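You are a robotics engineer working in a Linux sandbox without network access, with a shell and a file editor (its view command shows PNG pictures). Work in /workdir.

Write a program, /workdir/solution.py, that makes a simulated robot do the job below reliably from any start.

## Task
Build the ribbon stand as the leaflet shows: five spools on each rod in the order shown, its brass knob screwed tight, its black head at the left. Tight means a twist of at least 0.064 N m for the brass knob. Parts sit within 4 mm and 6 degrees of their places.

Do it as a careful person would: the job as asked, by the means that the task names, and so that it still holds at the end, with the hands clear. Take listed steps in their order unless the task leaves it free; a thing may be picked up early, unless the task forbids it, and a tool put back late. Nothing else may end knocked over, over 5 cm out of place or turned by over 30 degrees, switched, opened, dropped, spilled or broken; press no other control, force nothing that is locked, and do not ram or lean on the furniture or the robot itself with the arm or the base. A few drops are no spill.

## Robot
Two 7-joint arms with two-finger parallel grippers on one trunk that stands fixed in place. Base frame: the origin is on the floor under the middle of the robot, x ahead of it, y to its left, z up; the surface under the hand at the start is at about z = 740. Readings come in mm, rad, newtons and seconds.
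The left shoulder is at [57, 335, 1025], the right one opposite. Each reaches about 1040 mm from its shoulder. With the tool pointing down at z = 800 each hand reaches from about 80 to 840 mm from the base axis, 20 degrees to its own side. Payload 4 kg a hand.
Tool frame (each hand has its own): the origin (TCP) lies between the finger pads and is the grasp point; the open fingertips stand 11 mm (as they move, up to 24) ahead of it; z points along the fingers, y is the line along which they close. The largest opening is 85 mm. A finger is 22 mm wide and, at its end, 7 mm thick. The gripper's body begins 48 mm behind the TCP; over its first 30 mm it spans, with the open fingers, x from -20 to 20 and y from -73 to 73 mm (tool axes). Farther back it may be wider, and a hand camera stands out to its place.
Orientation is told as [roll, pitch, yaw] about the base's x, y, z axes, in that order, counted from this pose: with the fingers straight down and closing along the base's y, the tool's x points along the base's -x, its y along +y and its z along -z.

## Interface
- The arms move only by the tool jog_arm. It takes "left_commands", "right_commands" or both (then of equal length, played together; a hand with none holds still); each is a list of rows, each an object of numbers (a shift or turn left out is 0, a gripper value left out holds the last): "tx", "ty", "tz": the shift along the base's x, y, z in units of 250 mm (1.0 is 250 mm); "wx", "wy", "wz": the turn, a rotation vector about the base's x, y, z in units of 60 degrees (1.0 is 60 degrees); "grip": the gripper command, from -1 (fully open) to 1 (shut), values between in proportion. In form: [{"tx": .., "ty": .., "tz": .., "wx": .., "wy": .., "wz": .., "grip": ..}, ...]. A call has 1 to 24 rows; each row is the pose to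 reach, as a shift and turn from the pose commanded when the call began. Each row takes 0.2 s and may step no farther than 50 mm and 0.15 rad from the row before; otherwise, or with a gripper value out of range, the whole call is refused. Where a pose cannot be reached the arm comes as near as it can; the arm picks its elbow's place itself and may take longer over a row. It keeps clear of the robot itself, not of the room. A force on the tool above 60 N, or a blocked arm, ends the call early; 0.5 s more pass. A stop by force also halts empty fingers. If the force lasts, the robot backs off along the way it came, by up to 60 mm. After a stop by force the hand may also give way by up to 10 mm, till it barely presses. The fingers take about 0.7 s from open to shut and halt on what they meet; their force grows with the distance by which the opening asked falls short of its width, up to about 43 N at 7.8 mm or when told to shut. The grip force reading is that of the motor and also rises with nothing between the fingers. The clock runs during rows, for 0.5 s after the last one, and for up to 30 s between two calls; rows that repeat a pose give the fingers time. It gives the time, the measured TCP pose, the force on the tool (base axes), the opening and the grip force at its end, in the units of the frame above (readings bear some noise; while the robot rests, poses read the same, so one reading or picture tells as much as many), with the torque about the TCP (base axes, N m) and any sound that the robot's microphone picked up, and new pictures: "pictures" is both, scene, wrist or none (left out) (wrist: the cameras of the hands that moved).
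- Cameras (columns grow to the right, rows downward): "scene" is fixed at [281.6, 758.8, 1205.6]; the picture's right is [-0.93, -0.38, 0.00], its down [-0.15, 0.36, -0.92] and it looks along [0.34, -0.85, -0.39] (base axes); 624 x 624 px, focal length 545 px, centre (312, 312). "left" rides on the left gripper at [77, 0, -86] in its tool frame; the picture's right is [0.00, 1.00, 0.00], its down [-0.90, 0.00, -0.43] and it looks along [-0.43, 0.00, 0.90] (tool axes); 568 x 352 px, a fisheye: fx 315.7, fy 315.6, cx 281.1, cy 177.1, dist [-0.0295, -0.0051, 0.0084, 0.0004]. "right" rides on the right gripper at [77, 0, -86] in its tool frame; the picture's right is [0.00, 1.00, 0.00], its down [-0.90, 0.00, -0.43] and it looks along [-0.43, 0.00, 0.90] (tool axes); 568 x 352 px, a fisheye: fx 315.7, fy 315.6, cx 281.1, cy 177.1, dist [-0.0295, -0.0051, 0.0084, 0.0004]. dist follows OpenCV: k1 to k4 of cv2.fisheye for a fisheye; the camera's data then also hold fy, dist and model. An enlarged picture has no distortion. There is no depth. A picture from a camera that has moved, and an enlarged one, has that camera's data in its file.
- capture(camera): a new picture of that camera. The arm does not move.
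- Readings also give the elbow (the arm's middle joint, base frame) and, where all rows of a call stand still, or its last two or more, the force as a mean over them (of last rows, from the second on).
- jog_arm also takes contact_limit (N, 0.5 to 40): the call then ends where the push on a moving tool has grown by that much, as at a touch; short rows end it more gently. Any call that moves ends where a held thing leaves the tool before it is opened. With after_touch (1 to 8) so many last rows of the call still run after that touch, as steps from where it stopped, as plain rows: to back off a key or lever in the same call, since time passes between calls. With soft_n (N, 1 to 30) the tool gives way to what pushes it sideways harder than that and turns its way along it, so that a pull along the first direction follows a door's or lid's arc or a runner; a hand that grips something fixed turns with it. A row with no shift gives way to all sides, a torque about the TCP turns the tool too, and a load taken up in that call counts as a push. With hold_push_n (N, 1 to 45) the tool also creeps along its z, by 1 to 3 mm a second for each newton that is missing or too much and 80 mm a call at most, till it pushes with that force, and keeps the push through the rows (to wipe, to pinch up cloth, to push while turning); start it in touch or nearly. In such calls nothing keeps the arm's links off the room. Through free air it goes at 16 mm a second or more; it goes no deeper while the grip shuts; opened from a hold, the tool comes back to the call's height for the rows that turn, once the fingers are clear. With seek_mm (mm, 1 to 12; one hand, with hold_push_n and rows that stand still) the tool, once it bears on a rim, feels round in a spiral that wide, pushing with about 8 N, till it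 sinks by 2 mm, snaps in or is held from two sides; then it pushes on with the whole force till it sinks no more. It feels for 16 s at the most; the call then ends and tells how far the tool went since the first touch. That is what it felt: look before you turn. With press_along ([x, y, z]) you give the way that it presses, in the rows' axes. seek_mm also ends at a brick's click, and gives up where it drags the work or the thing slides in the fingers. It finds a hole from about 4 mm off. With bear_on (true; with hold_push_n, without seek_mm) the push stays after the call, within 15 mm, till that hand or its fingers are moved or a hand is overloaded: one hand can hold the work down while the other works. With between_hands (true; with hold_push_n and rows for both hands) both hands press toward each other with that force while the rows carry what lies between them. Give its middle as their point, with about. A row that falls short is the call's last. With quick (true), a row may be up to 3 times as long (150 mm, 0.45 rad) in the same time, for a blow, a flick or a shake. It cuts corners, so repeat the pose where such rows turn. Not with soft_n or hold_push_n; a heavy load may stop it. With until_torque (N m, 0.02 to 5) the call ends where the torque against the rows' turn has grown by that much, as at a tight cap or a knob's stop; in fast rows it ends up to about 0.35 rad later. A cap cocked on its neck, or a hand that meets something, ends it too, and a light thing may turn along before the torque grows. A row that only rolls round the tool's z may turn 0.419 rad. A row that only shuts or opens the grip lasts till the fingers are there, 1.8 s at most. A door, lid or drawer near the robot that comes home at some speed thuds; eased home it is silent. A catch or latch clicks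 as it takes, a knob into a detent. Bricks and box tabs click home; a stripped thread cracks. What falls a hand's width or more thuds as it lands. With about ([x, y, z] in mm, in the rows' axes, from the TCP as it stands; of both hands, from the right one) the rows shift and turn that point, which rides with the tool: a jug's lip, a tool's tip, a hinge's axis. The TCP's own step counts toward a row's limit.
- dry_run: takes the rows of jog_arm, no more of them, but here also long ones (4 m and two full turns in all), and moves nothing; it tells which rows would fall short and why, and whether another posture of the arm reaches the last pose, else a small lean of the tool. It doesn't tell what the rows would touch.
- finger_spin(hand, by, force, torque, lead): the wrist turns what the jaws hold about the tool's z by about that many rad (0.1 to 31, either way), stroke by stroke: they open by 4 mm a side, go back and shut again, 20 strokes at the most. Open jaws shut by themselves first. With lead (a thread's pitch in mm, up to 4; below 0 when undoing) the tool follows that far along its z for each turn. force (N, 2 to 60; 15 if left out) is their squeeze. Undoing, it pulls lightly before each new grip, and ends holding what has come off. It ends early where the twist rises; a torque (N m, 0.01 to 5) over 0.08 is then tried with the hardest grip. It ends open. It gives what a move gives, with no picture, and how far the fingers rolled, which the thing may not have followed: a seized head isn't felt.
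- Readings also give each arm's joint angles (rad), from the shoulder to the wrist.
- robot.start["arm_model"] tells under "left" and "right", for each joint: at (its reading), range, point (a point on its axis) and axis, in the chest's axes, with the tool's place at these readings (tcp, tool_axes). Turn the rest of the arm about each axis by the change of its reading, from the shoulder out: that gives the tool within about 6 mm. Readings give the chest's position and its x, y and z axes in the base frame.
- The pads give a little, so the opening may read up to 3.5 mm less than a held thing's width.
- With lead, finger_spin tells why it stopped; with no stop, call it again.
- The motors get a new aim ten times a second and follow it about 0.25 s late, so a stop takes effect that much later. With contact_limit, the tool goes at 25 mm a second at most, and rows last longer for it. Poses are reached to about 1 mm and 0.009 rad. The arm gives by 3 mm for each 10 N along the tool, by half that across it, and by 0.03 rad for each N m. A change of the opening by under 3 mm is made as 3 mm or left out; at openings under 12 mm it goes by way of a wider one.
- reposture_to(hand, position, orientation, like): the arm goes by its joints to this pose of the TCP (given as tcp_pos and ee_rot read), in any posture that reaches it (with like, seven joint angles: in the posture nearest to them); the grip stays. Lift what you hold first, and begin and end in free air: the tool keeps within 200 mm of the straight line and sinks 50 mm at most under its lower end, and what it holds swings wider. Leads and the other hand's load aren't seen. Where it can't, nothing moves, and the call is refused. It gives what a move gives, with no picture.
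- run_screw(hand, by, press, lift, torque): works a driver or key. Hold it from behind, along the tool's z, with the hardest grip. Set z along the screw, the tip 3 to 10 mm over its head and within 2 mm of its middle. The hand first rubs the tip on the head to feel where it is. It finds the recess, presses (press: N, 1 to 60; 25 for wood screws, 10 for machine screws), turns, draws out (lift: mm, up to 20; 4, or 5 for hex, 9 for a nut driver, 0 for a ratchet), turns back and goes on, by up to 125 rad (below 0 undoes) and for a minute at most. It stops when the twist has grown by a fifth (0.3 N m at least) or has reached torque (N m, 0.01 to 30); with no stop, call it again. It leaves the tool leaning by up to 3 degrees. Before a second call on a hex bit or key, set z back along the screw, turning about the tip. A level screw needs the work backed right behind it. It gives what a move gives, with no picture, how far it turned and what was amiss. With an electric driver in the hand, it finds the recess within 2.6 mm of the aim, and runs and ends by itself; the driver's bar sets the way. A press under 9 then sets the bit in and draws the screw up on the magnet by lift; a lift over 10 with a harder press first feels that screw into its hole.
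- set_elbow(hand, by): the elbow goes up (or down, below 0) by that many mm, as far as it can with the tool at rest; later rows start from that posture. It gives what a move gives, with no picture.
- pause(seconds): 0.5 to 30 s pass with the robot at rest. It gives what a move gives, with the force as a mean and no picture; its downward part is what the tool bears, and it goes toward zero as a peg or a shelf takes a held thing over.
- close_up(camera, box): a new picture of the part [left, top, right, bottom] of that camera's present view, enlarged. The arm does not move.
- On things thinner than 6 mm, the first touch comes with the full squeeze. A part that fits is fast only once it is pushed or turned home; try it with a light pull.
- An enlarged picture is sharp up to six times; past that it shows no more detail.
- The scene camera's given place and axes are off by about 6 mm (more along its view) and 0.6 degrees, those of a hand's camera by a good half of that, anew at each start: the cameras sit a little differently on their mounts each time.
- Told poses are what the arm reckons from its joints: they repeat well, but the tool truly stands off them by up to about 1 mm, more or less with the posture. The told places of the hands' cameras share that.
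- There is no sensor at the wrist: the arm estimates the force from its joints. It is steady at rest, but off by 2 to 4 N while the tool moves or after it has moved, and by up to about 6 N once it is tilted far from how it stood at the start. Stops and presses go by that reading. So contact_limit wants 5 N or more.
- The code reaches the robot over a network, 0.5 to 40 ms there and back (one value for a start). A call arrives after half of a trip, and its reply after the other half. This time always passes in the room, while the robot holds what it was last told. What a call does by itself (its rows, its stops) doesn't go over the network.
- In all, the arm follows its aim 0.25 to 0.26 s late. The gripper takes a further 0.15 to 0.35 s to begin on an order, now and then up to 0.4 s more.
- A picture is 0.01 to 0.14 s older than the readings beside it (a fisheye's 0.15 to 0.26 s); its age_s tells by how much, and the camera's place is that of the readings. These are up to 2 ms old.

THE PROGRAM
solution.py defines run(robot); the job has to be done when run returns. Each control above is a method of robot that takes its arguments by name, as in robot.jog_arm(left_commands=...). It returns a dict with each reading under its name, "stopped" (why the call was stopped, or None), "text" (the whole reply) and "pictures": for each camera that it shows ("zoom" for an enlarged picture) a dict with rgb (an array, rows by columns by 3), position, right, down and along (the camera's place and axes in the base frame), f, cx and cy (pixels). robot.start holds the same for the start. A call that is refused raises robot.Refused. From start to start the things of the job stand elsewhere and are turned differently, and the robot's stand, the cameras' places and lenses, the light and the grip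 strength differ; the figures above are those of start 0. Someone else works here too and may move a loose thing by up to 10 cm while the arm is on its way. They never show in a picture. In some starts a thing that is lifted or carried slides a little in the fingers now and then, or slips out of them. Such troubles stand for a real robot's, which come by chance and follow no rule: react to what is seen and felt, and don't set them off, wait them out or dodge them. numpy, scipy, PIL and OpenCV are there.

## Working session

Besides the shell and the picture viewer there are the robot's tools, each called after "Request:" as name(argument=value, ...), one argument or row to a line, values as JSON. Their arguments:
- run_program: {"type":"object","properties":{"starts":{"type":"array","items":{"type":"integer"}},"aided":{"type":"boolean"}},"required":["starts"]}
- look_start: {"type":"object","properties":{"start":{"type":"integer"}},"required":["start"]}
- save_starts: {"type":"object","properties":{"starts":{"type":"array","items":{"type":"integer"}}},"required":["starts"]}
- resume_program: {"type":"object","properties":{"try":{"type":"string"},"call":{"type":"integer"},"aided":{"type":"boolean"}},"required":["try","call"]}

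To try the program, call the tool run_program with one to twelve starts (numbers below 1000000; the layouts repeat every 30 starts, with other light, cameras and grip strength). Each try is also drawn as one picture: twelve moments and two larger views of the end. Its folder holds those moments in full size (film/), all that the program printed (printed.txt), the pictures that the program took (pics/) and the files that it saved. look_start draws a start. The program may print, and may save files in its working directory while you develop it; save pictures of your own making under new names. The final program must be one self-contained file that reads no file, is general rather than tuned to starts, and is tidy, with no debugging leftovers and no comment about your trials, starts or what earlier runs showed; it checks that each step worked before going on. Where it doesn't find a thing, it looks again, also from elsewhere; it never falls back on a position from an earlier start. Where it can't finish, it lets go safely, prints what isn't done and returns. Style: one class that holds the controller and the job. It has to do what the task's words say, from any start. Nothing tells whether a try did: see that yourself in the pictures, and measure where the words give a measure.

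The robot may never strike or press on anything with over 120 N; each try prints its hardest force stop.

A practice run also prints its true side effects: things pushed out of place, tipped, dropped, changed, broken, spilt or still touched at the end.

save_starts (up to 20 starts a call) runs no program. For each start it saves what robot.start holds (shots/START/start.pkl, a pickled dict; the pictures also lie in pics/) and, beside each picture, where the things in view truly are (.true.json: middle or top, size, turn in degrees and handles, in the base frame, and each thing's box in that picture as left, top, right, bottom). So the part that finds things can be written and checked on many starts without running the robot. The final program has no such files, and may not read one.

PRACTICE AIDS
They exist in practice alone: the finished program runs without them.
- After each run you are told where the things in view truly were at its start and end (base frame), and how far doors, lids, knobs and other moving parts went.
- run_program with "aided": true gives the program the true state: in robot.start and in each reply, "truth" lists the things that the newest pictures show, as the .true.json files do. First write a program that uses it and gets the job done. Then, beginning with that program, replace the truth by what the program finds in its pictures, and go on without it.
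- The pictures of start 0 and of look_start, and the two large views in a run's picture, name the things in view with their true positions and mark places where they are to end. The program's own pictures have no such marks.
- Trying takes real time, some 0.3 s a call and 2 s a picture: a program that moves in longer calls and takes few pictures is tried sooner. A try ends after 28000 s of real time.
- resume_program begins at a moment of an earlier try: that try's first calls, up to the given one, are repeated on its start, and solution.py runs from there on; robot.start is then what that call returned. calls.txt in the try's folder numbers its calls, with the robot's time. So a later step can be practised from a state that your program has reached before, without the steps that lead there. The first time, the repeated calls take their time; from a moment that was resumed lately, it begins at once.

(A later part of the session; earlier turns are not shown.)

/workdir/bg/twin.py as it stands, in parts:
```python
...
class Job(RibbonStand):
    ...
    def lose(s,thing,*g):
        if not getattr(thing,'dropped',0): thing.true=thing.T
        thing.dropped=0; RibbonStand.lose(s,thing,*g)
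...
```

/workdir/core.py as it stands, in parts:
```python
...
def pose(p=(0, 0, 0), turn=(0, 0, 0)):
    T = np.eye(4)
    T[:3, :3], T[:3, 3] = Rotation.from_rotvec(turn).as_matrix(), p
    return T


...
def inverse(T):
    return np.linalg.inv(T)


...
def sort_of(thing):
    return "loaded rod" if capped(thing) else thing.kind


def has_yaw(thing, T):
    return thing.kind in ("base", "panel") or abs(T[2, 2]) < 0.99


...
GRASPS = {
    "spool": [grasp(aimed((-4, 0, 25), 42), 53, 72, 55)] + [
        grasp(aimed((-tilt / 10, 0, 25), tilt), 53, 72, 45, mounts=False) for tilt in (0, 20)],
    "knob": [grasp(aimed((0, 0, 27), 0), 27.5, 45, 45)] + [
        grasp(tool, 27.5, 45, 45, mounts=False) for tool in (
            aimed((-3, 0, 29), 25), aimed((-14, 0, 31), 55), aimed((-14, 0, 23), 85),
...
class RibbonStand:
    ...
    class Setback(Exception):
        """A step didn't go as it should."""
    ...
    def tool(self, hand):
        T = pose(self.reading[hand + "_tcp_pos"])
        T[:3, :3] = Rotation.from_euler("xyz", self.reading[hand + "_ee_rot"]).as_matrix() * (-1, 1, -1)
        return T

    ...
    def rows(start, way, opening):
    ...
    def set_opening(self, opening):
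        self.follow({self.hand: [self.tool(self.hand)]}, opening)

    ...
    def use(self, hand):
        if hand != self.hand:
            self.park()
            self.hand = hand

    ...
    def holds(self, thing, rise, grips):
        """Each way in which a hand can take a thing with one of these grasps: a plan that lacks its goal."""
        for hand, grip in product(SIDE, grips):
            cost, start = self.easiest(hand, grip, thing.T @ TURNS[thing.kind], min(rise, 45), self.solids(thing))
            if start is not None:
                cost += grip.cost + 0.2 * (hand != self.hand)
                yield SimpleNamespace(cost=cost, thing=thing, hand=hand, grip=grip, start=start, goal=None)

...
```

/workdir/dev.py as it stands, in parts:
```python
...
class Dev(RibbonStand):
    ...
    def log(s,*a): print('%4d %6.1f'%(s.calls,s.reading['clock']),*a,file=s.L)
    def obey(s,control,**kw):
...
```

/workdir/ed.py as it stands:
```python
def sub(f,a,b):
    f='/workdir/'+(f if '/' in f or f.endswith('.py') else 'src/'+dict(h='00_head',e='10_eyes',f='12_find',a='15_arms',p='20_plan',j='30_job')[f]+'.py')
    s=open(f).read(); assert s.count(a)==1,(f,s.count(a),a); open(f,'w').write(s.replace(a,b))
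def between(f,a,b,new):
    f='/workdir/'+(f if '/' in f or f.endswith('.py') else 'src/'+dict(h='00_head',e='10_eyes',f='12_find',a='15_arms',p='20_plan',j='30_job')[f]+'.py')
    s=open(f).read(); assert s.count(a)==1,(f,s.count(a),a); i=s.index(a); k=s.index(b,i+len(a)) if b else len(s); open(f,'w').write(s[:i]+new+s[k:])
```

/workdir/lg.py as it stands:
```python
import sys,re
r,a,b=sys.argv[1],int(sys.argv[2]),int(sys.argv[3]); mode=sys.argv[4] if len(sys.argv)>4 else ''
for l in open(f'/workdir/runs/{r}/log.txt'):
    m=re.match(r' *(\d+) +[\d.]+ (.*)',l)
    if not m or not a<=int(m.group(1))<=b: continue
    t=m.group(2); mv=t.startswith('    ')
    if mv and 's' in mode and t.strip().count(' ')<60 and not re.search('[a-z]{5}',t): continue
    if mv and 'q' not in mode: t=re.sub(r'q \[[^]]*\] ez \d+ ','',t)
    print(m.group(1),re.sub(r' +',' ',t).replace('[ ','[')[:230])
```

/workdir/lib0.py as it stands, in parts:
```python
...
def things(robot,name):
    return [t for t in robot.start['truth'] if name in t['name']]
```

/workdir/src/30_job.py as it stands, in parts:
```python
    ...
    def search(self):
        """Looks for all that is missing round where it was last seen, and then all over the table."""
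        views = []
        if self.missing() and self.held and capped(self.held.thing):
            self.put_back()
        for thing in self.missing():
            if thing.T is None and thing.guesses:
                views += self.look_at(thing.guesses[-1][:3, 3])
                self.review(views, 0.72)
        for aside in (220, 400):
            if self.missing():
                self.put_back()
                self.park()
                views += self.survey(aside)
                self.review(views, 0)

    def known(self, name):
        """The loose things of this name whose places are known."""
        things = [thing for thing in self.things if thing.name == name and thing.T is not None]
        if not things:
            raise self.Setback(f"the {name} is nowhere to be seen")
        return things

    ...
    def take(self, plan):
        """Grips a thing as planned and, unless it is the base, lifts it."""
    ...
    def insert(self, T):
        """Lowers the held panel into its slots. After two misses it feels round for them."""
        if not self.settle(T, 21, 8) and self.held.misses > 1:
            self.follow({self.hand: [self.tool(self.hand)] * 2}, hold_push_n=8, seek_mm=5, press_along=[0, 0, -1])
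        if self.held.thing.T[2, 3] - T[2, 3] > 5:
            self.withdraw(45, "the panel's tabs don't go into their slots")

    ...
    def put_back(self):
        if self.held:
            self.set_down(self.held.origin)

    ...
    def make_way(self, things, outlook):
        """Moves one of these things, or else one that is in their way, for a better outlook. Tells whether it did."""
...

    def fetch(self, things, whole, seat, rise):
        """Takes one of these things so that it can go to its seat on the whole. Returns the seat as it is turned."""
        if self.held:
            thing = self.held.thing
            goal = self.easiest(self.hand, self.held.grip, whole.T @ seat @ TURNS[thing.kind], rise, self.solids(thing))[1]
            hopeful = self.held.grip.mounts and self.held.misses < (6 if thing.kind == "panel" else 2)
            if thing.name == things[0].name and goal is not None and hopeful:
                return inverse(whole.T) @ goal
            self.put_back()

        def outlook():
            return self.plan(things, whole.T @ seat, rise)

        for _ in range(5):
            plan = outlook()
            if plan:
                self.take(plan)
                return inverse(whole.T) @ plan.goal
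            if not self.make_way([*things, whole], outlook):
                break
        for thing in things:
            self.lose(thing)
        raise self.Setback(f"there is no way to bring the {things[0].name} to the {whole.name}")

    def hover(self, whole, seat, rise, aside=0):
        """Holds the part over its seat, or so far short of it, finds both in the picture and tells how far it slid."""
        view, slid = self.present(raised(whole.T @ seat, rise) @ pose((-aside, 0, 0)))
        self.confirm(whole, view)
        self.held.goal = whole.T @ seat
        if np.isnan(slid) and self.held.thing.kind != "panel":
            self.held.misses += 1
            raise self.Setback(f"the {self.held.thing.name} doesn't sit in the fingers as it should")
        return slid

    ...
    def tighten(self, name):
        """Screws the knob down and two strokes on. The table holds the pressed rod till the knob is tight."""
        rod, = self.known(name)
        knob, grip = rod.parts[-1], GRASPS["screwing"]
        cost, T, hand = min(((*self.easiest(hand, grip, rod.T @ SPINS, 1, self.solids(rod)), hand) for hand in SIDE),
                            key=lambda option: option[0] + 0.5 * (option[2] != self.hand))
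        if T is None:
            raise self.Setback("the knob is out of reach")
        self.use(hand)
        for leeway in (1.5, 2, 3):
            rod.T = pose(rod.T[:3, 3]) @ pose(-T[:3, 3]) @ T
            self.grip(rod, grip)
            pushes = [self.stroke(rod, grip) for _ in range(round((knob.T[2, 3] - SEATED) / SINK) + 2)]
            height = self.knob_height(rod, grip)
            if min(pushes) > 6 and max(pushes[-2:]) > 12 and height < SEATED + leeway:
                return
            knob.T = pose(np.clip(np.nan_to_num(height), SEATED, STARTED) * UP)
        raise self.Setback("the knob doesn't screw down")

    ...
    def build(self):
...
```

View /workdir/v/a.png

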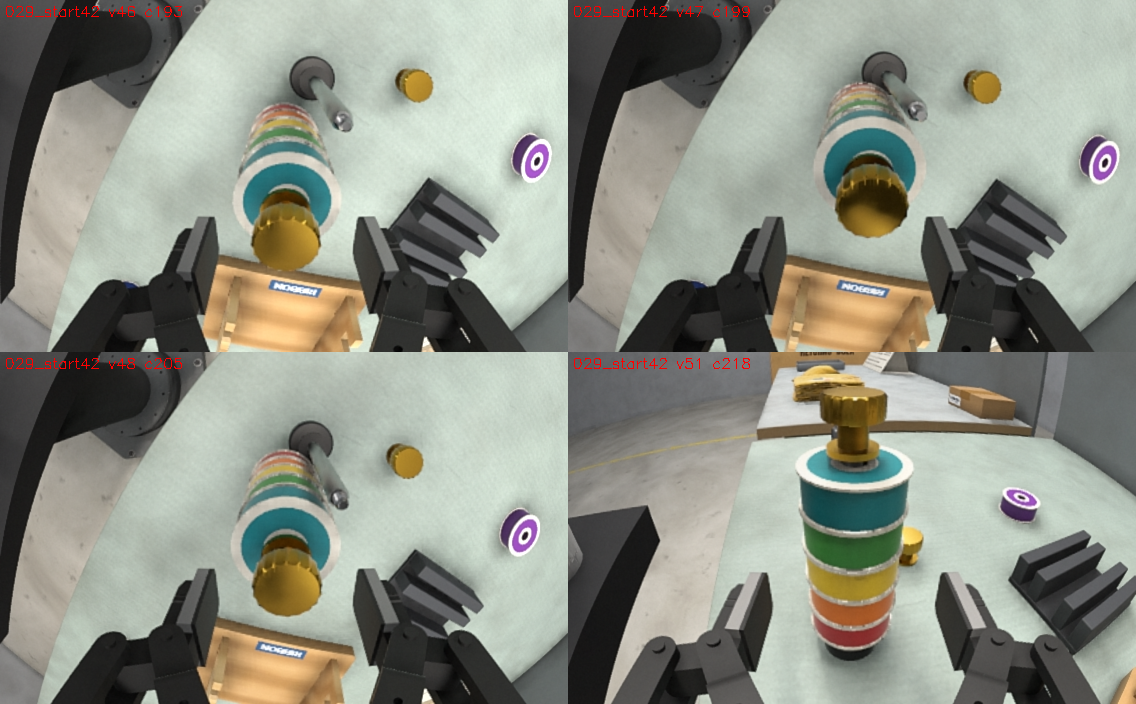

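```bash
cd /workdir && cat > /tmp/e.py <<'EOF'
import sys; sys.path.insert(0,'/workdir')
from ed import *
between('j','''        for _ in range(5):
            plan = outlook()''','''    def hover(''','''        plan = self.arrange([*things, whole], outlook)
        self.take(plan)
        return inverse(whole.T) @ plan.goal

''')
sub('j','''
        def outlook():
            return self.plan(things, whole.T @ seat, rise)

        plan = self.arrange([*things, whole], outlook)
''','''        plan = self.arrange([*things, whole], lambda: self.plan(things, whole.T @ seat, rise))
''')
sub('j','''    def fetch(self, things''','''    def arrange(self, things, outlook):
        """The plan that the outlook gives for the first of these things, once way has been made for it."""
        for _ in range(5):
            plan = outlook()
            if plan:
                return plan
            if not self.make_way(things, outlook):
                break
        self.lose(things[0])
        raise self.Setback(f"there is no way to handle the {things[0].name} where it is")

    def fetch(self, things''')
between('j','''        rod, = self.known(name)
        knob, grip''','''            self.grip(rod, grip)
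            pushes''','''        self.put_back()
        rod, = self.known(name)
        knob, grip = rod.parts[-1], GRASPS["screwing"]
        hold = self.arrange([rod], lambda: min(self.holds(rod, 1, [grip] * (not has_yaw(rod, rod.T))), default=None,
                                               key=lambda hold: hold.cost + 0.3 * (hold.hand != self.hand)))
        self.use(hold.hand)
        for leeway in (1.5, 2, 3):
            rod.T = pose((rod.T - hold.start)[:3, 3]) @ hold.start
''')
EOF
python3 /tmp/e.py; cat > e16.py <<'EOF'
# practice harness: the fingers let go on purpose soon after a lift
class Sab(Dev):
    def __init__(s,robot):
        Dev.__init__(s,robot); t=robot.start['truth']; s.rng=np.random.default_rng([SEED,int(abs(t[0]['centre'][1]*7+t[1]['centre'][0]))]); s.fuse=None; s.left=dict(DROPS); s.once=set()
    def squeeze(s,thing,grip):
        Dev.squeeze(s,thing,grip); k=sort_of(thing); s.fuse=None
        if grip is not GRASPS['screwing'] and id(thing) not in s.once and s.left.get(k,0)>0:
            s.once.add(id(thing))
            if k!='spool' or s.rng.random()<PSPOOL: s.left[k]-=1; s.fuse=int(s.rng.integers(*FUSE))
    def follow(s,ways,opening=None,look=False,**o):
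        if s.held and s.fuse is not None and s.hand in ways:
            way=ways[s.hand]
            if s.fuse<len(way) or look:
                k=min(s.fuse,len(way)-1); rows=s.rows(s.tool(s.hand),way[:k+3],None); s.fuse=None
                for r in rows[k:]: r['grip']=1-2*(s.held.grip.width+7)/85
                rows+=rows[-1:]; s.log('DROP',s.held.thing.name,k)
                s.obey(s.robot.jog_arm,**{s.hand+'_commands':rows}); s.set_opening(0)
            else: s.fuse-=len(way)
        return Dev.follow(s,ways,opening,look,**o)
    def steps(s): return list(Dev.steps(s))[:STEPS]
def run(robot):
    s=Sab(robot); s.said=3
    try: s.build()
    except Exception as e:
        s.log(_tb.format_exc()); print('EXC',repr(e))
    s.log('END real',round(_tm.time()-s.t0)); print('calls',s.calls)
EOF
echo 'SEED=1; DROPS={"panel":2}; STEPS=2; FUSE=(2,14); PSPOOL=0; CAP=900' > cfg.py
sed -i 's/print(f"Stopped, as {setback}. Not done: {.*$/&/' src/30_job.py; python3 build.py dev.py e16.py cfg.py; sed -n '/def arrange/,/def hover/p' src/30_job.py; timeout 300 python3 twin.py 3 | cut -c1-250
```

```text
    def arrange(self, things, outlook):
        """The plan that the outlook gives for the first of these things, once way has been made for it."""
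        for _ in range(5):
            plan = outlook()
            if plan:
                return plan
            if not self.make_way(things, outlook):
                break
        self.lose(things[0])
        raise self.Setback(f"there is no way to handle the {things[0].name} where it is")

    def fetch(self, things, whole, seat, rise):
        """Takes one of these things so that it can go to its seat on the whole. Returns the seat as it is turned."""
        if self.held:
            thing = self.held.thing
            goal = self.easiest(self.hand, self.held.grip, whole.T @ seat @ TURNS[thing.kind], rise, self.solids(thing))[1]
            hopeful = self.held.grip.mounts and self.held.misses < (6 if thing.kind == "panel" else 2)
            if thing.name == things[0].name and goal is not None and hopeful:
                return inverse(whole.T) @ goal
            self.put_back()
        plan = self.arrange([*things, whole], lambda: self.plan(things, whole.T @ seat, rise))
        self.take(plan)
        return inverse(whole.T) @ plan.goal

    def hover(self, whole, seat, rise, aside=0):
 3/None  pan:r2.5  bas:l0.5 lrrrrrllrrlrrll | short 0 elb 15 rep 0 flips 0 q6 38@73 link 87@53 arms 145@70 body 7@257 easel 94@52 clock 748 t13
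```

Request:
run_program(
  starts=[0,2,5,6,9,13,16,19],
  aided=true,
)

```text
start 0: the program ran to its end; ended at 245 s after 95 calls; force stops 0; side effects: none; picture: runs/031_start0/film.png
truly, at the start (base frame, mm): stand base middle [716.0, -28.0, 749.0], turned -80.0 degrees; side panel middle [685.0, 185.0, 815.0], turned -97.0 degrees; side panel middle [677.0, 125.0, 815.0], turned -97.0 degrees; spool rod middle [535.0, 53.0, 816.0], turned -79.0 degrees; red ribbon spool middle [717.0, -296.0, 751.0], turned 94.0 degrees; orange ribbon spool middle [770.0, -183.0, 751.0], turned -104.0 degrees; yellow ribbon spool middle [540.0, -334.0, 751.0], turned -88.0 degrees; green ribbon spool middle [571.0, -127.0, 751.0], turned -73.0 degrees; teal ribbon spool middle [496.0, -418.0, 751.0], turned 79.0 degrees; spool rod middle [487.0, 131.0, 816.0], turned -101.0 degrees; black ribbon spool middle [586.0, -246.0, 751.0], turned -65.0 degrees; blue ribbon spool middle [478.0, -185.0, 751.0], turned -131.0 degrees; purple ribbon spool middle [756.0, 323.0, 751.0], turned -103.0 degrees; pink ribbon spool middle [638.0, -352.0, 751.0], turned 89.0 degrees; white ribbon spool middle [732.0, -388.0, 751.0], turned -37.0 degrees; brass knob middle [577.0, 198.0, 754.0], turned 92.0 degrees
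truly, at the end (base frame, mm): stand base middle [723.0, -36.0, 749.0], turned -118.0 degrees; side panel middle [691.0, -94.0, 810.0], turned -119.0 degrees; side panel middle [756.0, 23.0, 810.0], turned -119.0 degrees; spool rod middle [535.0, 53.0, 816.0], turned -79.0 degrees; red ribbon spool middle [720.0, -298.0, 751.0], turned 95.0 degrees; orange ribbon spool middle [770.0, -190.0, 751.0], turned -100.0 degrees; yellow ribbon spool middle [540.0, -334.0, 751.0], turned -88.0 degrees; green ribbon spool middle [571.0, -127.0, 751.0], turned -73.0 degrees; teal ribbon spool middle [496.0, -418.0, 751.0], turned 79.0 degrees; spool rod middle [487.0, 131.0, 816.0], turned -101.0 degrees; black ribbon spool middle [586.0, -246.0, 751.0], turned -65.0 degrees; blue ribbon spool middle [478.0, -185.0, 751.0], turned -131.0 degrees; purple ribbon spool middle [756.0, 323.0, 751.0], turned -103.0 degrees; pink ribbon spool middle [638.0, -352.0, 751.0], turned 89.0 degrees; white ribbon spool middle [732.0, -388.0, 751.0], turned -37.0 degrees; brass knob middle [577.0, 198.0, 754.0], turned 92.0 degrees
13 the base isn't where it was
41 the panel isn't where it was
calls 95

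start 2: the program ran to its end; ended at 285 s after 135 calls; force stops 0; side effects: none; picture: runs/031_start2/film.png
truly, at the start (base frame, mm): stand base middle [705.0, 27.0, 749.0], turned -65.0 degrees; side panel middle [752.0, 270.0, 815.0], turned -68.0 degrees; side panel middle [775.0, 215.0, 815.0], turned -68.0 degrees; spool rod middle [511.0, 153.0, 816.0], turned -124.0 degrees; red ribbon spool middle [761.0, -277.0, 751.0], turned -87.0 degrees; orange ribbon spool middle [723.0, -181.0, 751.0], turned 82.0 degrees; yellow ribbon spool middle [497.0, -233.0, 751.0], turned -99.0 degrees; green ribbon spool middle [631.0, -158.0, 751.0], turned -152.0 degrees; teal ribbon spool middle [549.0, -418.0, 751.0], turned 37.0 degrees; spool rod middle [458.0, 223.0, 816.0], turned -134.0 degrees; black ribbon spool middle [624.0, -252.0, 751.0], turned -104.0 degrees; blue ribbon spool middle [513.0, -37.0, 751.0], turned -160.0 degrees; purple ribbon spool middle [690.0, 371.0, 751.0], turned 75.0 degrees; pink ribbon spool middle [640.0, -367.0, 751.0], turned 115.0 degrees; white ribbon spool middle [858.0, -323.0, 751.0], turned 77.0 degrees; brass knob middle [604.0, 184.0, 754.0], turned 51.0 degrees
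truly, at the end (base frame, mm): stand base middle [708.0, 16.0, 749.0], turned -70.0 degrees; side panel middle [748.0, 270.0, 815.0], turned -68.0 degrees; side panel middle [711.0, 99.0, 762.0], turned -94.0 degrees; spool rod middle [511.0, 153.0, 816.0], turned -124.0 degrees; red ribbon spool middle [761.0, -277.0, 751.0], turned -87.0 degrees; orange ribbon spool middle [723.0, -181.0, 751.0], turned 82.0 degrees; yellow ribbon spool middle [497.0, -233.0, 751.0], turned -99.0 degrees; green ribbon spool middle [631.0, -158.0, 751.0], turned -152.0 degrees; teal ribbon spool middle [549.0, -418.0, 751.0], turned 37.0 degrees; spool rod middle [458.0, 223.0, 816.0], turned -134.0 degrees; black ribbon spool middle [624.0, -252.0, 751.0], turned -104.0 degrees; blue ribbon spool middle [513.0, -37.0, 751.0], turned -160.0 degrees; purple ribbon spool middle [690.0, 371.0, 751.0], turned 75.0 degrees; pink ribbon spool middle [640.0, -367.0, 751.0], turned 115.0 degrees; white ribbon spool middle [858.0, -323.0, 751.0], turned 77.0 degrees; brass knob middle [604.0, 184.0, 754.0], turned 51.0 degrees
11 the robot refused a move (row 1 steps farther than a row can; nothing moved)
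18 the panel slipped out of the fingers
Stopped, as the panel's tabs don't go into their slots. Not done: setting the left panel, setting the right panel.
calls 133

start 5: the program ran to its end; ended at 274 s after 104 calls; force stops 0; side effects: none; picture: runs/031_start5/film.png
truly, at the start (base frame, mm): stand base middle [630.0, -1.0, 749.0], turned 5.0 degrees; side panel middle [777.0, 251.0, 815.0], turned -85.0 degrees; side panel middle [782.0, 191.0, 815.0], turned -85.0 degrees; spool rod middle [458.0, 200.0, 816.0], turned 144.0 degrees; red ribbon spool middle [739.0, -283.0, 751.0], turned -78.0 degrees; orange ribbon spool middle [754.0, -143.0, 751.0], turned -128.0 degrees; yellow ribbon spool middle [481.0, -251.0, 751.0], turned 169.0 degrees; green ribbon spool middle [601.0, -143.0, 751.0], turned -111.0 degrees; teal ribbon spool middle [477.0, -401.0, 751.0], turned 114.0 degrees; spool rod middle [665.0, 141.0, 816.0], turned 119.0 degrees; black ribbon spool middle [625.0, -231.0, 751.0], turned -99.0 degrees; blue ribbon spool middle [457.0, -55.0, 751.0], turned 15.0 degrees; purple ribbon spool middle [714.0, 365.0, 751.0], turned -122.0 degrees; pink ribbon spool middle [639.0, -344.0, 751.0], turned -110.0 degrees; white ribbon spool middle [601.0, -473.0, 751.0], turned 161.0 degrees; brass knob middle [559.0, 371.0, 754.0], turned -175.0 degrees
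truly, at the end (base frame, mm): stand base middle [575.0, -2.0, 749.0], turned 4.0 degrees; side panel middle [509.0, -7.0, 810.0], turned 5.0 degrees; side panel middle [642.0, 3.0, 810.0], turned 4.0 degrees; spool rod middle [458.0, 200.0, 816.0], turned 144.0 degrees; red ribbon spool middle [739.0, -283.0, 751.0], turned -78.0 degrees; orange ribbon spool middle [754.0, -143.0, 751.0], turned -128.0 degrees; yellow ribbon spool middle [481.0, -251.0, 751.0], turned 169.0 degrees; green ribbon spool middle [601.0, -143.0, 751.0], turned -111.0 degrees; teal ribbon spool middle [477.0, -401.0, 751.0], turned 114.0 degrees; spool rod middle [663.0, 145.0, 816.0], turned 109.0 degrees; black ribbon spool middle [625.0, -231.0, 751.0], turned -99.0 degrees; blue ribbon spool middle [457.0, -55.0, 751.0], turned 15.0 degrees; purple ribbon spool middle [714.0, 365.0, 751.0], turned -122.0 degrees; pink ribbon spool middle [639.0, -344.0, 751.0], turned -110.0 degrees; white ribbon spool middle [601.0, -473.0, 751.0], turned 161.0 degrees; brass knob middle [559.0, 371.0, 754.0], turned -175.0 degrees
11 the panel slipped out of the fingers
37 the panel slipped out of the fingers
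calls 104

start 6: the program ran to its end; ended at 181 s after 99 calls; force stops 0; side effects: none; picture: runs/031_start6/film.png
truly, at the start (base frame, mm): stand base middle [646.0, 1.0, 749.0], turned 169.0 degrees; side panel middle [723.0, 226.0, 815.0], turned -89.0 degrees; side panel middle [725.0, 166.0, 815.0], turned -89.0 degrees; spool rod middle [470.0, 9.0, 816.0], turned 46.0 degrees; red ribbon spool middle [756.0, -151.0, 751.0], turned -53.0 degrees; orange ribbon spool middle [668.0, -144.0, 751.0], turned -84.0 degrees; yellow ribbon spool middle [439.0, -190.0, 751.0], turned -158.0 degrees; green ribbon spool middle [550.0, -167.0, 751.0], turned -64.0 degrees; teal ribbon spool middle [480.0, -281.0, 751.0], turned 30.0 degrees; spool rod middle [443.0, 132.0, 816.0], turned -19.0 degrees; black ribbon spool middle [682.0, -279.0, 751.0], turned -85.0 degrees; blue ribbon spool middle [461.0, -105.0, 751.0], turned 176.0 degrees; purple ribbon spool middle [693.0, 314.0, 751.0], turned -4.0 degrees; pink ribbon spool middle [503.0, -372.0, 751.0], turned -86.0 degrees; white ribbon spool middle [662.0, -403.0, 751.0], turned -90.0 degrees; brass knob middle [485.0, 191.0, 754.0], turned -120.0 degrees
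truly, at the end (base frame, mm): stand base middle [629.0, 7.0, 749.0], turned 169.0 degrees; side panel middle [562.0, 19.0, 810.0], turned 169.0 degrees; side panel middle [694.0, -5.0, 810.0], turned 169.0 degrees; spool rod middle [470.0, 9.0, 816.0], turned 46.0 degrees; red ribbon spool middle [756.0, -151.0, 751.0], turned -53.0 degrees; orange ribbon spool middle [668.0, -144.0, 751.0], turned -84.0 degrees; yellow ribbon spool middle [439.0, -190.0, 751.0], turned -158.0 degrees; green ribbon spool middle [550.0, -167.0, 751.0], turned -64.0 degrees; teal ribbon spool middle [480.0, -281.0, 751.0], turned 30.0 degrees; spool rod middle [443.0, 132.0, 816.0], turned -19.0 degrees; black ribbon spool middle [682.0, -279.0, 751.0], turned -85.0 degrees; blue ribbon spool middle [461.0, -105.0, 751.0], turned 176.0 degrees; purple ribbon spool middle [693.0, 314.0, 751.0], turned -4.0 degrees; pink ribbon spool middle [503.0, -372.0, 751.0], turned -86.0 degrees; white ribbon spool middle [662.0, -403.0, 751.0], turned -90.0 degrees; brass knob middle [485.0, 191.0, 754.0], turned -120.0 degrees
10 the robot refused a move (row 1 steps farther than a row can; nothing moved)
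31 the panel's tabs don't go into their slots
calls 98

start 9: the program ran to its end; ended at 797 s after 196 calls; force stops 0; side effects: none; picture: runs/031_start9/film.png
truly, at the start (base frame, mm): stand base middle [532.0, 19.0, 749.0], turned -6.0 degrees; side panel middle [582.0, 220.0, 815.0], turned -76.0 degrees; side panel middle [596.0, 162.0, 815.0], turned -76.0 degrees; spool rod middle [435.0, 147.0, 816.0], turned 74.0 degrees; red ribbon spool middle [766.0, -334.0, 751.0], turned 128.0 degrees; orange ribbon spool middle [625.0, -184.0, 751.0], turned -50.0 degrees; yellow ribbon spool middle [367.0, -200.0, 751.0], turned 153.0 degrees; green ribbon spool middle [536.0, -144.0, 751.0], turned -90.0 degrees; teal ribbon spool middle [382.0, -357.0, 751.0], turned -62.0 degrees; spool rod middle [393.0, 236.0, 816.0], turned -127.0 degrees; black ribbon spool middle [475.0, -277.0, 751.0], turned -75.0 degrees; blue ribbon spool middle [452.0, -127.0, 751.0], turned -76.0 degrees; purple ribbon spool middle [570.0, 417.0, 751.0], turned -129.0 degrees; pink ribbon spool middle [522.0, -359.0, 751.0], turned -78.0 degrees; white ribbon spool middle [623.0, -283.0, 751.0], turned -86.0 degrees; brass knob middle [401.0, 349.0, 754.0], turned -145.0 degrees
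truly, at the end (base frame, mm): stand base middle [532.0, 19.0, 749.0], turned -6.0 degrees; side panel middle [520.0, 70.0, 762.0], turned 87.0 degrees; side panel middle [465.0, 26.0, 810.0], turned -6.0 degrees; spool rod middle [435.0, 147.0, 816.0], turned 74.0 degrees; red ribbon spool middle [766.0, -334.0, 751.0], turned 128.0 degrees; orange ribbon spool middle [625.0, -184.0, 751.0], turned -50.0 degrees; yellow ribbon spool middle [367.0, -200.0, 751.0], turned 153.0 degrees; green ribbon spool middle [536.0, -144.0, 751.0], turned -90.0 degrees; teal ribbon spool middle [382.0, -357.0, 751.0], turned -62.0 degrees; spool rod middle [393.0, 236.0, 816.0], turned -127.0 degrees; black ribbon spool middle [475.0, -277.0, 751.0], turned -75.0 degrees; blue ribbon spool middle [452.0, -127.0, 751.0], turned -76.0 degrees; purple ribbon spool middle [570.0, 417.0, 751.0], turned -129.0 degrees; pink ribbon spool middle [522.0, -359.0, 751.0], turned -78.0 degrees; white ribbon spool middle [623.0, -283.0, 751.0], turned -86.0 degrees; brass knob middle [401.0, 349.0, 754.0], turned -145.0 degrees
10 the robot refused a move (row 1 steps farther than a row can; nothing moved)
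35 the panel slipped out of the fingers
Stopped, as the panel is nowhere to be seen. Not done: setting the right panel.
calls 195

start 13: the program ran to its end; ended at 393 s after 143 calls; force stops 0; side effects: none; picture: runs/031_start13/film.png
truly, at the start (base frame, mm): stand base middle [611.0, -96.0, 749.0], turned -168.0 degrees; side panel middle [698.0, 239.0, 815.0], turned -116.0 degrees; side panel middle [672.0, 185.0, 815.0], turned -116.0 degrees; spool rod middle [563.0, 78.0, 816.0], turned -55.0 degrees; red ribbon spool middle [780.0, -347.0, 751.0], turned -100.0 degrees; orange ribbon spool middle [715.0, -251.0, 751.0], turned -80.0 degrees; yellow ribbon spool middle [478.0, -398.0, 751.0], turned 88.0 degrees; green ribbon spool middle [618.0, -239.0, 751.0], turned -96.0 degrees; teal ribbon spool middle [476.0, -500.0, 751.0], turned 29.0 degrees; spool rod middle [634.0, 44.0, 816.0], turned 118.0 degrees; black ribbon spool middle [619.0, -361.0, 751.0], turned -116.0 degrees; blue ribbon spool middle [524.0, -250.0, 751.0], turned 104.0 degrees; purple ribbon spool middle [711.0, 354.0, 751.0], turned 23.0 degrees; pink ribbon spool middle [583.0, -467.0, 751.0], turned -135.0 degrees; white ribbon spool middle [764.0, -462.0, 751.0], turned -107.0 degrees; brass knob middle [530.0, 184.0, 754.0], turned 63.0 degrees
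truly, at the end (base frame, mm): stand base middle [611.0, -96.0, 749.0], turned -169.0 degrees; side panel middle [546.0, -110.0, 810.0], turned -169.0 degrees; side panel middle [677.0, -83.0, 810.0], turned -169.0 degrees; spool rod middle [563.0, 78.0, 816.0], turned -55.0 degrees; red ribbon spool middle [780.0, -347.0, 751.0], turned -100.0 degrees; orange ribbon spool middle [715.0, -251.0, 751.0], turned -80.0 degrees; yellow ribbon spool middle [478.0, -398.0, 751.0], turned 88.0 degrees; green ribbon spool middle [618.0, -239.0, 751.0], turned -96.0 degrees; teal ribbon spool middle [476.0, -500.0, 751.0], turned 29.0 degrees; spool rod middle [631.0, 43.0, 816.0], turned 116.0 degrees; black ribbon spool middle [619.0, -361.0, 751.0], turned -116.0 degrees; blue ribbon spool middle [524.0, -250.0, 751.0], turned 104.0 degrees; purple ribbon spool middle [711.0, 354.0, 751.0], turned 23.0 degrees; pink ribbon spool middle [583.0, -467.0, 751.0], turned -135.0 degrees; white ribbon spool middle [764.0, -462.0, 751.0], turned -107.0 degrees; brass knob middle [516.0, 187.0, 754.0], turned 77.0 degrees
11 the panel slipped out of the fingers
31 the panel slipped out of the fingers
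calls 143

start 16: the program ran to its end; ended at 415 s after 172 calls; force stops 0; side effects: none; picture: runs/031_start16/film.png
truly, at the start (base frame, mm): stand base middle [672.0, -91.0, 749.0], turned 76.0 degrees; side panel middle [744.0, 151.0, 815.0], turned -118.0 degrees; side panel middle [716.0, 98.0, 815.0], turned -118.0 degrees; spool rod middle [417.0, 88.0, 816.0], turned -156.0 degrees; red ribbon spool middle [736.0, -354.0, 751.0], turned -73.0 degrees; orange ribbon spool middle [748.0, -268.0, 751.0], turned -13.0 degrees; yellow ribbon spool middle [486.0, -312.0, 751.0], turned 160.0 degrees; green ribbon spool middle [628.0, -252.0, 751.0], turned -70.0 degrees; teal ribbon spool middle [432.0, -410.0, 751.0], turned -154.0 degrees; spool rod middle [581.0, 95.0, 816.0], turned 65.0 degrees; black ribbon spool middle [621.0, -374.0, 751.0], turned -61.0 degrees; blue ribbon spool middle [504.0, -158.0, 751.0], turned 68.0 degrees; purple ribbon spool middle [628.0, 333.0, 751.0], turned -17.0 degrees; pink ribbon spool middle [528.0, -493.0, 751.0], turned -90.0 degrees; white ribbon spool middle [634.0, -468.0, 751.0], turned -79.0 degrees; brass knob middle [529.0, 203.0, 754.0], turned 103.0 degrees
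truly, at the end (base frame, mm): stand base middle [640.0, -48.0, 749.0], turned -25.0 degrees; side panel middle [740.0, 154.0, 815.0], turned -118.0 degrees; side panel middle [590.0, 100.0, 759.0], turned 65.0 degrees; spool rod middle [417.0, 88.0, 816.0], turned -156.0 degrees; red ribbon spool middle [736.0, -354.0, 751.0], turned -73.0 degrees; orange ribbon spool middle [748.0, -268.0, 751.0], turned -13.0 degrees; yellow ribbon spool middle [486.0, -312.0, 751.0], turned 160.0 degrees; green ribbon spool middle [628.0, -252.0, 751.0], turned -70.0 degrees; teal ribbon spool middle [432.0, -410.0, 751.0], turned -154.0 degrees; spool rod middle [569.0, 120.0, 816.0], turned 48.0 degrees; black ribbon spool middle [621.0, -374.0, 751.0], turned -61.0 degrees; blue ribbon spool middle [504.0, -158.0, 751.0], turned 68.0 degrees; purple ribbon spool middle [628.0, 333.0, 751.0], turned -17.0 degrees; pink ribbon spool middle [528.0, -493.0, 751.0], turned -90.0 degrees; white ribbon spool middle [634.0, -468.0, 751.0], turned -79.0 degrees; brass knob middle [529.0, 203.0, 754.0], turned 103.0 degrees
19 the panel slipped out of the fingers
53 the panel slipped out of the fingers
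Stopped, as the panel's tabs don't go into their slots. Not done: setting the left panel, setting the right panel.
calls 172

start 19: the program ran to its end; ended at 479 s after 162 calls; force stops 0; side effects: none; picture: runs/031_start19/film.png
truly, at the start (base frame, mm): stand base middle [704.0, -108.0, 749.0], turned 177.0 degrees; side panel middle [751.0, 134.0, 815.0], turned -113.0 degrees; side panel middle [727.0, 79.0, 815.0], turned -113.0 degrees; spool rod middle [610.0, 77.0, 816.0], turned -80.0 degrees; red ribbon spool middle [880.0, -403.0, 751.0], turned 70.0 degrees; orange ribbon spool middle [786.0, -258.0, 751.0], turned 176.0 degrees; yellow ribbon spool middle [514.0, -396.0, 751.0], turned -92.0 degrees; green ribbon spool middle [654.0, -272.0, 751.0], turned -79.0 degrees; teal ribbon spool middle [509.0, -540.0, 751.0], turned -100.0 degrees; spool rod middle [632.0, 259.0, 816.0], turned 96.0 degrees; black ribbon spool middle [773.0, -342.0, 751.0], turned -72.0 degrees; blue ribbon spool middle [533.0, -290.0, 751.0], turned -14.0 degrees; purple ribbon spool middle [753.0, 247.0, 751.0], turned 92.0 degrees; pink ribbon spool middle [584.0, -451.0, 751.0], turned -180.0 degrees; white ribbon spool middle [703.0, -499.0, 751.0], turned -154.0 degrees; brass knob middle [486.0, 300.0, 754.0], turned 156.0 degrees
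truly, at the end (base frame, mm): stand base middle [730.0, -68.0, 749.0], turned -162.0 degrees; side panel middle [666.0, -88.0, 810.0], turned -162.0 degrees; side panel middle [793.0, -48.0, 810.0], turned -162.0 degrees; spool rod middle [610.0, 77.0, 816.0], turned -80.0 degrees; red ribbon spool middle [880.0, -403.0, 751.0], turned 70.0 degrees; orange ribbon spool middle [790.0, -267.0, 751.0], turned -177.0 degrees; yellow ribbon spool middle [514.0, -396.0, 751.0], turned -92.0 degrees; green ribbon spool middle [654.0, -272.0, 751.0], turned -79.0 degrees; teal ribbon spool middle [509.0, -540.0, 751.0], turned -100.0 degrees; spool rod middle [632.0, 259.0, 816.0], turned 96.0 degrees; black ribbon spool middle [773.0, -342.0, 751.0], turned -72.0 degrees; blue ribbon spool middle [533.0, -290.0, 751.0], turned -14.0 degrees; purple ribbon spool middle [753.0, 247.0, 751.0], turned 92.0 degrees; pink ribbon spool middle [584.0, -451.0, 751.0], turned -180.0 degrees; white ribbon spool middle [703.0, -499.0, 751.0], turned -154.0 degrees; brass knob middle [486.0, 300.0, 754.0], turned 156.0 degrees
21 the panel slipped out of the fingers
45 the panel slipped out of the fingers
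calls 162
```

```bash
cd /workdir && python3 lg.py 031_start2 8 135 s | grep -v "out of reach\|> lower\|> insert" | cut -c1-160 | head -70
```

```text
9 DROP panel 1
11 SETBACK the robot refused a move (row 1 steps farther than a row can; nothing moved)
11 > mount_on base panel . .
12  refit v9 panel nan share0 0.18 max 0.38 [0. 0. 0.] [0 0 0] TRUTH [-28.6 -29. 41. ] yaw -64.1 -66.0 tilt 1.1 56
12  confirm v9 base +0 share0 0.93 max 0.93 [0.1 -4.3 0. ] TRUTH [0.3 -0.1 0. ] yaw -66.1 -66.0 tilt 0.0 0
12 > square_up .
15  l n7 err [-0. -5.4 39.4] [5 -7 -2] p [701 67 894] F [-5.1, 2.8, 6.5] Tz 0.09 w 16.1 stopped in row 1 (left hand): the force on the tool changed by as much a
15 < lower 39.3
18  lose panel [689. 60. 762.]
18 SETBACK the panel slipped out of the fingers
18 > look_at .
26 detect [('panel', [761, 117, 762], 0.0)]
26 > mount_on base panel . .
26 > take panel left cost 0.45 tilt 30
27  confirm v13 panel +0 share0 0.93 max 0.93 [-0.2 -0.3 0. ] TRUTH [0.1 -0. 0.5] yaw -67.8 -68.0 tilt 0.0 0
30 DROP panel 6
32 SETBACK the robot refused a move (row 1 steps farther than a row can; nothing moved)
32 > mount_on base panel . .
33  refit v14 panel 20.1 share0 0.47 max 0.89 [-7.4 0.3 18.6] [0 0 0] TRUTH [-0.3 -0.7 -0.6] yaw -66.0 -66.0 tilt 0.2 0
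34  refit v15 panel 0.4 share0 0.97 max 0.97 [0.1 0.1 0.4] [0 -1 0] TRUTH [-0.3 -0.8 -0.8] yaw -66.0 -66.0 tilt 0.4 0
34  confirm v15 base +0 share0 0.99 max 0.99 [1.5 -7.6 0. ] TRUTH [-0.2 -0.7 0. ] yaw -69.8 -70.0 tilt 0.0 0
34 > square_up .
37  l n7 err [0.4 -1.1 18.1] [-4 0 -3] p [703 63 894] F [-4.2, 0.4, 1.7] Tz -0.01 w 8.7 stopped in row 6 (left hand): the force on the tool changed by as much a
37 < lower 18.1
42  refit v16 panel 8.0 share0 0.51 max 0.94 [3.4 0.2 -7.2] [0 0 0] TRUTH [0. -1.2 -0.5] yaw -69.9 -70.0 tilt 0.0 0
43  refit v17 panel 0.4 share0 0.94 max 0.94 [-0.3 -0.1 -0. ] [0 1 0] TRUTH [-0.7 -0.8 -1.1] yaw -69.9 -70.0 tilt 0.1 0
43  confirm v17 base +0 share0 1.00 max 1.00 [-0.4 -0.1 0. ] TRUTH [-0.6 -0.7 0. ] yaw -69.8 -70.0 tilt 0.0 0
46  l n5 err [0.5 -0.9 24. ] [2 1 -1] p [699 83 864] F [-2.5, 0.5, 3.2] Tz 0.08 w 8.7 stopped in row 3 (left hand): the force on the tool changed by as much as 
46 < lower 24.0
47  refit v18 panel 0.7 share0 0.93 max 0.93 [0.5 0.4 0.1] [0 -2 0] TRUTH [0.3 -0.8 -1.4] yaw -69.8 -70.0 tilt 0.2 1
48 SETBACK the panel's tabs don't go into their slots
48 > mount_on base panel . .
49  refit v19 panel 0.3 share0 0.91 max 0.91 [-0.3 -0.2 0.1] [0 0 0] TRUTH [0.4 -0.8 -1.2] yaw -69.9 -70.0 tilt 0.2 1
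49  confirm v19 base +0 share0 1.00 max 1.00 [0.4 0. 0. ] TRUTH [-0.2 -0.7 0. ] yaw -69.9 -70.0 tilt 0.0 0
49 > square_up .
52  l n7 err [1.2 -0.4 18. ] [-7 5 0] p [707 65 864] F [-4.0, -0.2, 1.9] Tz -0.09 w 8.7 stopped in row 6 (left hand): the force on the tool changed by as much a
52 < lower 18.1
57  refit v20 panel 8.5 share0 0.50 max 0.96 [4.2 0.2 -7.4] [0 0 0] TRUTH [-0.3 -1.3 -1.1] yaw -70.0 -69.0 tilt 0.1 1
58  refit v21 panel 0.4 share0 0.95 max 0.95 [0. 0.4 0. ] [0 -1 0] TRUTH [0.1 -0.5 -1.3] yaw -70.0 -69.0 tilt 0.1 1
58  confirm v21 base +0 share0 1.00 max 1.00 [-0. -0.1 0. ] TRUTH [-0.2 -0.8 0. ] yaw -69.7 -70.0 tilt 0.0 0
61  l n5 err [0.6 -0.1 24.4] [1 -6 -1] p [699 84 865] F [-1.8, 1.5, 3.5] Tz -0.07 w 9.3 stopped in row 3 (left hand): the force on the tool changed by as much a
61 < lower 24.3
62  refit v22 panel 0.4 share0 0.96 max 0.96 [0.1 -0.3 0.2] [0 -3 0] TRUTH [0.3 -0.4 -1.3] yaw -69.7 -69.0 tilt 0.2 1
63 SETBACK the panel's tabs don't go into their slots
63 > mount_on base panel . .
64  refit v23 panel 0.2 share0 0.97 max 0.97 [-0.2 -0. -0.1] [0 -2 0] TRUTH [0.2 -0.4 -1. ] yaw -69.7 -69.0 tilt 0.4 1
64  confirm v23 base +0 share0 1.00 max 1.00 [-0.2 -0. 0. ] TRUTH [-0.4 -0.8 0. ] yaw -69.8 -70.0 tilt 0.0 0
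67  l n5 err [0.6 -0.5 24. ] [1 -3 5] p [699 83 864] F [-4.2, 0.7, 1.8] Tz -0.05 w 9.3 stopped in row 3 (left hand): the force on the tool changed by as much as
67 < lower 24.0
68  refit v24 panel 0.3 share0 0.94 max 0.94 [0.2 -0. -0.3] [0 -2 0] TRUTH [0.3 -0.9 -0.8] yaw -69.4 -69.0 tilt 0.4 1
69  l n2 err [2.3 5. -1.4] [1 -3 44] p [701 89 863] F [-6.5, 0.6, 8.3] Tz 0.07 w 8.7 the left tool went since the first touch: [2.4, 5.4, -1.3]
70 SETBACK the panel's tabs don't go into their slots
70 > mount_on base panel . .
71  refit v25 panel 2.3 share0 0.67 max 0.93 [1.5 -0.1 -1.8] [0 -35 0] TRUTH [-0.7 -0.9 -0.7] yaw -69.7 -69.0 tilt 2.0 2
71  confirm v25 base +0 share0 1.00 max 1.00 [0. 0.2 0. ] TRUTH [-0.4 -0.6 0. ] yaw -69.8 -70.0 tilt 0.0 0
71 > square_up .
74  l n7 err [0.3 -0.5 18.5] [4 1 0] p [705 64 862] F [-2.7, 1.5, 2.4] Tz 0.0 w 9.3 stopped in row 6 (left hand): the force on the tool changed by as much as wa
74 < lower 18.5
79  refit v26 panel 7.5 share0 0.43 max 0.98 [3.1 0.1 -6.8] [0 1 0] TRUTH [-0.5 -0.8 -1.9] yaw -69.8 -70.0 tilt 0.1 0
80  refit v27 panel 0.4 share0 0.97 max 0.97 [0.2 0.3 0.1] [0 -2 0] TRUTH [-0.4 -0.1 -1.8] yaw -69.8 -70.0 tilt 0.0 0
80  confirm v27 base +0 share0 1.00 max 1.00 [0.2 0.1 0. ] TRUTH [-0.2 -0.5 0. ] yaw -69.7 -70.0 tilt 0.0 0
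83  l n5 err [0.7 -0.3 23.3] [1 -10 -1] p [700 84 865] F [-1.0, 2.0, 1.3] Tz -0.06 w 9.3 stopped in row 3 (left hand): the force on the tool changed by as much 
83 < lower 23.1
84  refit v28 panel 0.6 share0 0.99 max 0.99 [0.6 0.1 -0.1] [0 -3 0] TRUTH [0.4 -0.6 -1.6] yaw -69.3 -69.0 tilt 0.1 1
85  l n2 err [0.3 5.3 -1.3] [-11 -1 47] p [699 90 864] F [-3.9, 0.7, 9.9] Tz -0.09 w 8.7 the left tool went since the first touch: [-0.1, 5.3, -1.0]
86 SETBACK the panel's tabs don't go into their slots
86 > mount_on base panel . .
87  refit v29 panel 1.3 share0 0.96 max 0.96 [0.4 -0.6 -1. ] [0 -1 0] TRUTH [0.1 0. -2.4] yaw -69.7 -70.0 tilt 0.2 1
87  confirm v29 base +0 share0 0.99 max 0.99 [-0.4 -0.2 0. ] TRUTH [-0.6 -0.7 0. ] yaw -69.7 -70.0 tilt 0.0 0
90  l n5 err [0.3 -1.3 23.6] [3 -4 -3] p [699 82 864] F [-3.0, 1.0, 3.0] Tz -0.11 w 9.3 stopped in row 3 (left hand): the force on the tool changed by as much a
```

```bash
cd /workdir && python3 lg.py 031_start9 28 80 s | grep -v "out of reach\|> lower\|> insert" | cut -c1-160 | head -40; echo;  python3 lg.py 031_start16 15 175 s | grep -v "out of reach\|> lower\|> insert" | cut -c1-160 | head -70
```

```text
28  confirm v14 panel +0 share0 0.69 max 0.74 [-0.6 0.5 0. ] TRUTH [-0.7 -1.2 1.5] yaw -6.2 -6.0 tilt 0.0 0
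28 > mount_on base panel . .
28 > take panel left cost 0.43 tilt 0
30  confirm v15 panel +0 share0 0.95 max 0.95 [-0.5 0.1 0. ] TRUTH [-0.8 -1.4 0.5] yaw -76.4 -76.0 tilt 0.0 0
33 DROP panel 8
35  lose panel [598. 10. 762.]
35 SETBACK the panel slipped out of the fingers
35 > look_at .
42 detect [('panel', None, None)]
44 > survey 220
48 detect [('panel', None, None)]
49 > survey 400
53 detect [('panel', None, None)]
53 > mount_on base panel . .
53 SETBACK the panel is nowhere to be seen
53 > look_at .
60 detect [('panel', None, None)]
62 > survey 220
66 detect [('panel', None, None)]
68 > survey 400
72 detect [('panel', None, None)]
72 > mount_on base panel . .
72 SETBACK the panel is nowhere to be seen
72 > look_at .
78 detect [('panel', None, None)]
80 > survey 220

17 DROP panel 7
19  lose panel [564. -76. 762.]
19 SETBACK the panel slipped out of the fingers
19 > look_at .
25 detect [('panel', None, None)]
25  lose orange [748. -266. 740.]
25 detect [('panel', None, None), ('orange', None, None)]
27 > survey 220
31 detect [('panel', None, None), ('orange', [748, -266, 740], 1.0)]
32 > survey 400
36 detect [('panel', None, None)]
36 > mount_on base panel . .
36 > make_way panel,base .
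36 > take base right cost 0.35 tilt 20
39  confirm v26 base +0 share0 0.89 max 0.89 [0.8 -1. 0. ] TRUTH [-0.2 0.8 0. ] yaw 15.9 16.0 tilt 0.0 0
41 > set_down .
44  confirm v27 base +0 share0 0.94 max 0.94 [-1.3 0.8 0. ] TRUTH [-1.3 0.6 0. ] yaw -23.8 -24.0 tilt 0.0 0
44 < make_way 1.0
44 > take panel left cost 1.09 tilt 20
48  confirm v28 panel +0 share0 0.97 max 0.97 [0.2 -0.6 0. ] TRUTH [-0.5 0.5 0.5] yaw -117.9 -118.0 tilt 0.0 0
51 DROP panel 3
52  l n7 err [0.1 0. 0.3] [1 -6 5] p [720 117 1044] F [1.5, 0.6, 0.4] Tz -0.06 w 16.4 heard: thud
53  lose panel [698. 119. 762.]
53 SETBACK the panel slipped out of the fingers
53 > look_at .
62 detect [('panel', [738, 155, 762], 1.0), ('panel', None, None)]
62  lose orange [748. -266. 740.]
62 detect [('panel', None, None), ('orange', None, None)]
62 > look_at .
66 detect [('panel', [595, 46, 764], -0.1), ('orange', None, None)]
68 > survey 220
72 detect [('orange', [748, -266, 740], 1.0)]
72 > mount_on base panel . .
72 > take panel left cost 1.05 tilt 20
75  confirm v40 panel +0 share0 0.99 max 0.99 [0.5 -1.4 0. ] TRUTH [0.2 -0.1 0.5] yaw -118.0 -118.0 tilt 0.0 0
80  refit v41 panel 0.6 share0 0.89 max 0.89 [0.5 -0.1 0.4] [0 0 0] TRUTH [0.6 0. 0. ] yaw -24.1 -24.0 tilt 0.2 0
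80  confirm v41 base +0 share0 0.92 max 0.92 [1.2 -0.6 0. ] TRUTH [-0.1 0. 0. ] yaw -23.7 -24.0 tilt 0.0 0
83  l n5 err [-0.1 -0.6 8. ] [2 -5 1] p [586 -10 857] F [0.5, 0.0, 3.1] Tz 0.16 w 8.7 stopped in row 5 (left hand): the force on the tool changed by as much as 
83 < lower 8.0
84 SETBACK the panel's tabs don't go into their slots
84 > mount_on base panel . .
85  refit v42 panel 0.3 share0 0.92 max 0.92 [0.1 0.1 0.2] [0 4 0] TRUTH [0.4 0.4 -0.5] yaw -23.7 -24.0 tilt 0.3 0
85  confirm v42 base +0 share0 0.93 max 0.93 [0.1 0.1 0. ] TRUTH [0.1 0.1 0. ] yaw -23.9 -24.0 tilt 0.0 0
85 > square_up .
88  l n7 err [0.1 0.1 9.6] [1 -6 -6] p [605 -18 865] F [0.5, 0.7, 1.4] Tz 0.1 w 9.3 stopped in row 7 (left hand): the force on the tool changed by as much as wa
88 < lower 9.6
93  refit v43 panel 0.4 share0 0.91 max 0.91 [-0.1 -0.1 0.4] [0 0 0] TRUTH [0.6 0.8 -0. ] yaw -24.0 -24.0 tilt 0.4 0
93  confirm v43 base +0 share0 0.91 max 0.91 [-0.3 -0.2 0. ] TRUTH [-0.2 -0.1 0. ] yaw -23.8 -24.0 tilt 0.0 0
96  l n5 err [-0. -1.3 7.3] [8 -7 -2] p [586 -11 856] F [-1.5, 0.2, 2.4] Tz -0.03 w 8.7 stopped in row 5 (left hand): the force on the tool changed by as much a
96 < lower 7.2
97 SETBACK the panel's tabs don't go into their slots
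97 > mount_on base panel . .
98  refit v44 panel 0.4 share0 0.91 max 0.91 [-0.4 0.1 0.2] [0 4 0] TRUTH [-0.1 0.2 -0.7] yaw -23.9 -24.0 tilt 0.1 0
98  confirm v44 base +0 share0 0.94 max 0.94 [-0.1 0.2 0. ] TRUTH [-0.3 0.1 0. ] yaw -23.9 -24.0 tilt 0.0 0
101  l n5 err [-0.1 -0.8 7.6] [-4 2 1] p [586 -10 857] F [0.5, -0.8, 1.9] Tz 0.01 w 8.7 stopped in row 5 (left hand): the force on the tool changed by as much a
101 < lower 7.7
102 SETBACK the panel's tabs don't go into their slots
102 > mount_on base panel . .
103  refit v45 panel 1.0 share0 0.96 max 0.96 [-0.7 -0.1 0.7] [0 11 0] TRUTH [0.2 -0.6 -1.4] yaw -24.0 -24.0 tilt 0.4 1
103  confirm v45 base +0 share0 0.94 max 0.94 [-0.6 0.7 0. ] TRUTH [0.1 0.9 0. ] yaw -23.9 -24.0 tilt 0.0 0
103 > square_up .
106  l n7 err [0.6 0.3 8.5] [2 2 1] p [605 -16 865] F [-1.5, 1.4, 2.6] Tz 0.07 w 8.7 stopped in row 7 (left hand): the force on the tool changed by as much as w
106 < lower 8.5
111  refit v46 panel 1.0 share0 0.94 max 0.94 [0.9 -0.4 0.4] [0 3 0] TRUTH [0.5 0.3 -0.3] yaw -23.9 -24.0 tilt 0.2 0
111  confirm v46 base +0 share0 0.91 max 0.91 [0.2 -0.3 0. ] TRUTH [0.3 0.6 0. ] yaw -23.8 -24.0 tilt 0.0 0
114  l n5 err [0.1 -1.2 7.7] [8 -2 -2] p [586 -10 857] F [-0.3, -0.8, 2.2] Tz 0.29 w 8.7 stopped in row 5 (left hand): the force on the tool changed by as much 
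114 < lower 7.6
115 SETBACK the panel's tabs don't go into their slots
115 > mount_on base panel . .
116  refit v47 panel 0.6 share0 0.96 max 0.96 [-0.6 0. 0. ] [0 8 0] TRUTH [0.7 -0. 0.2] yaw -24.0 -24.0 tilt 0.3 0
```

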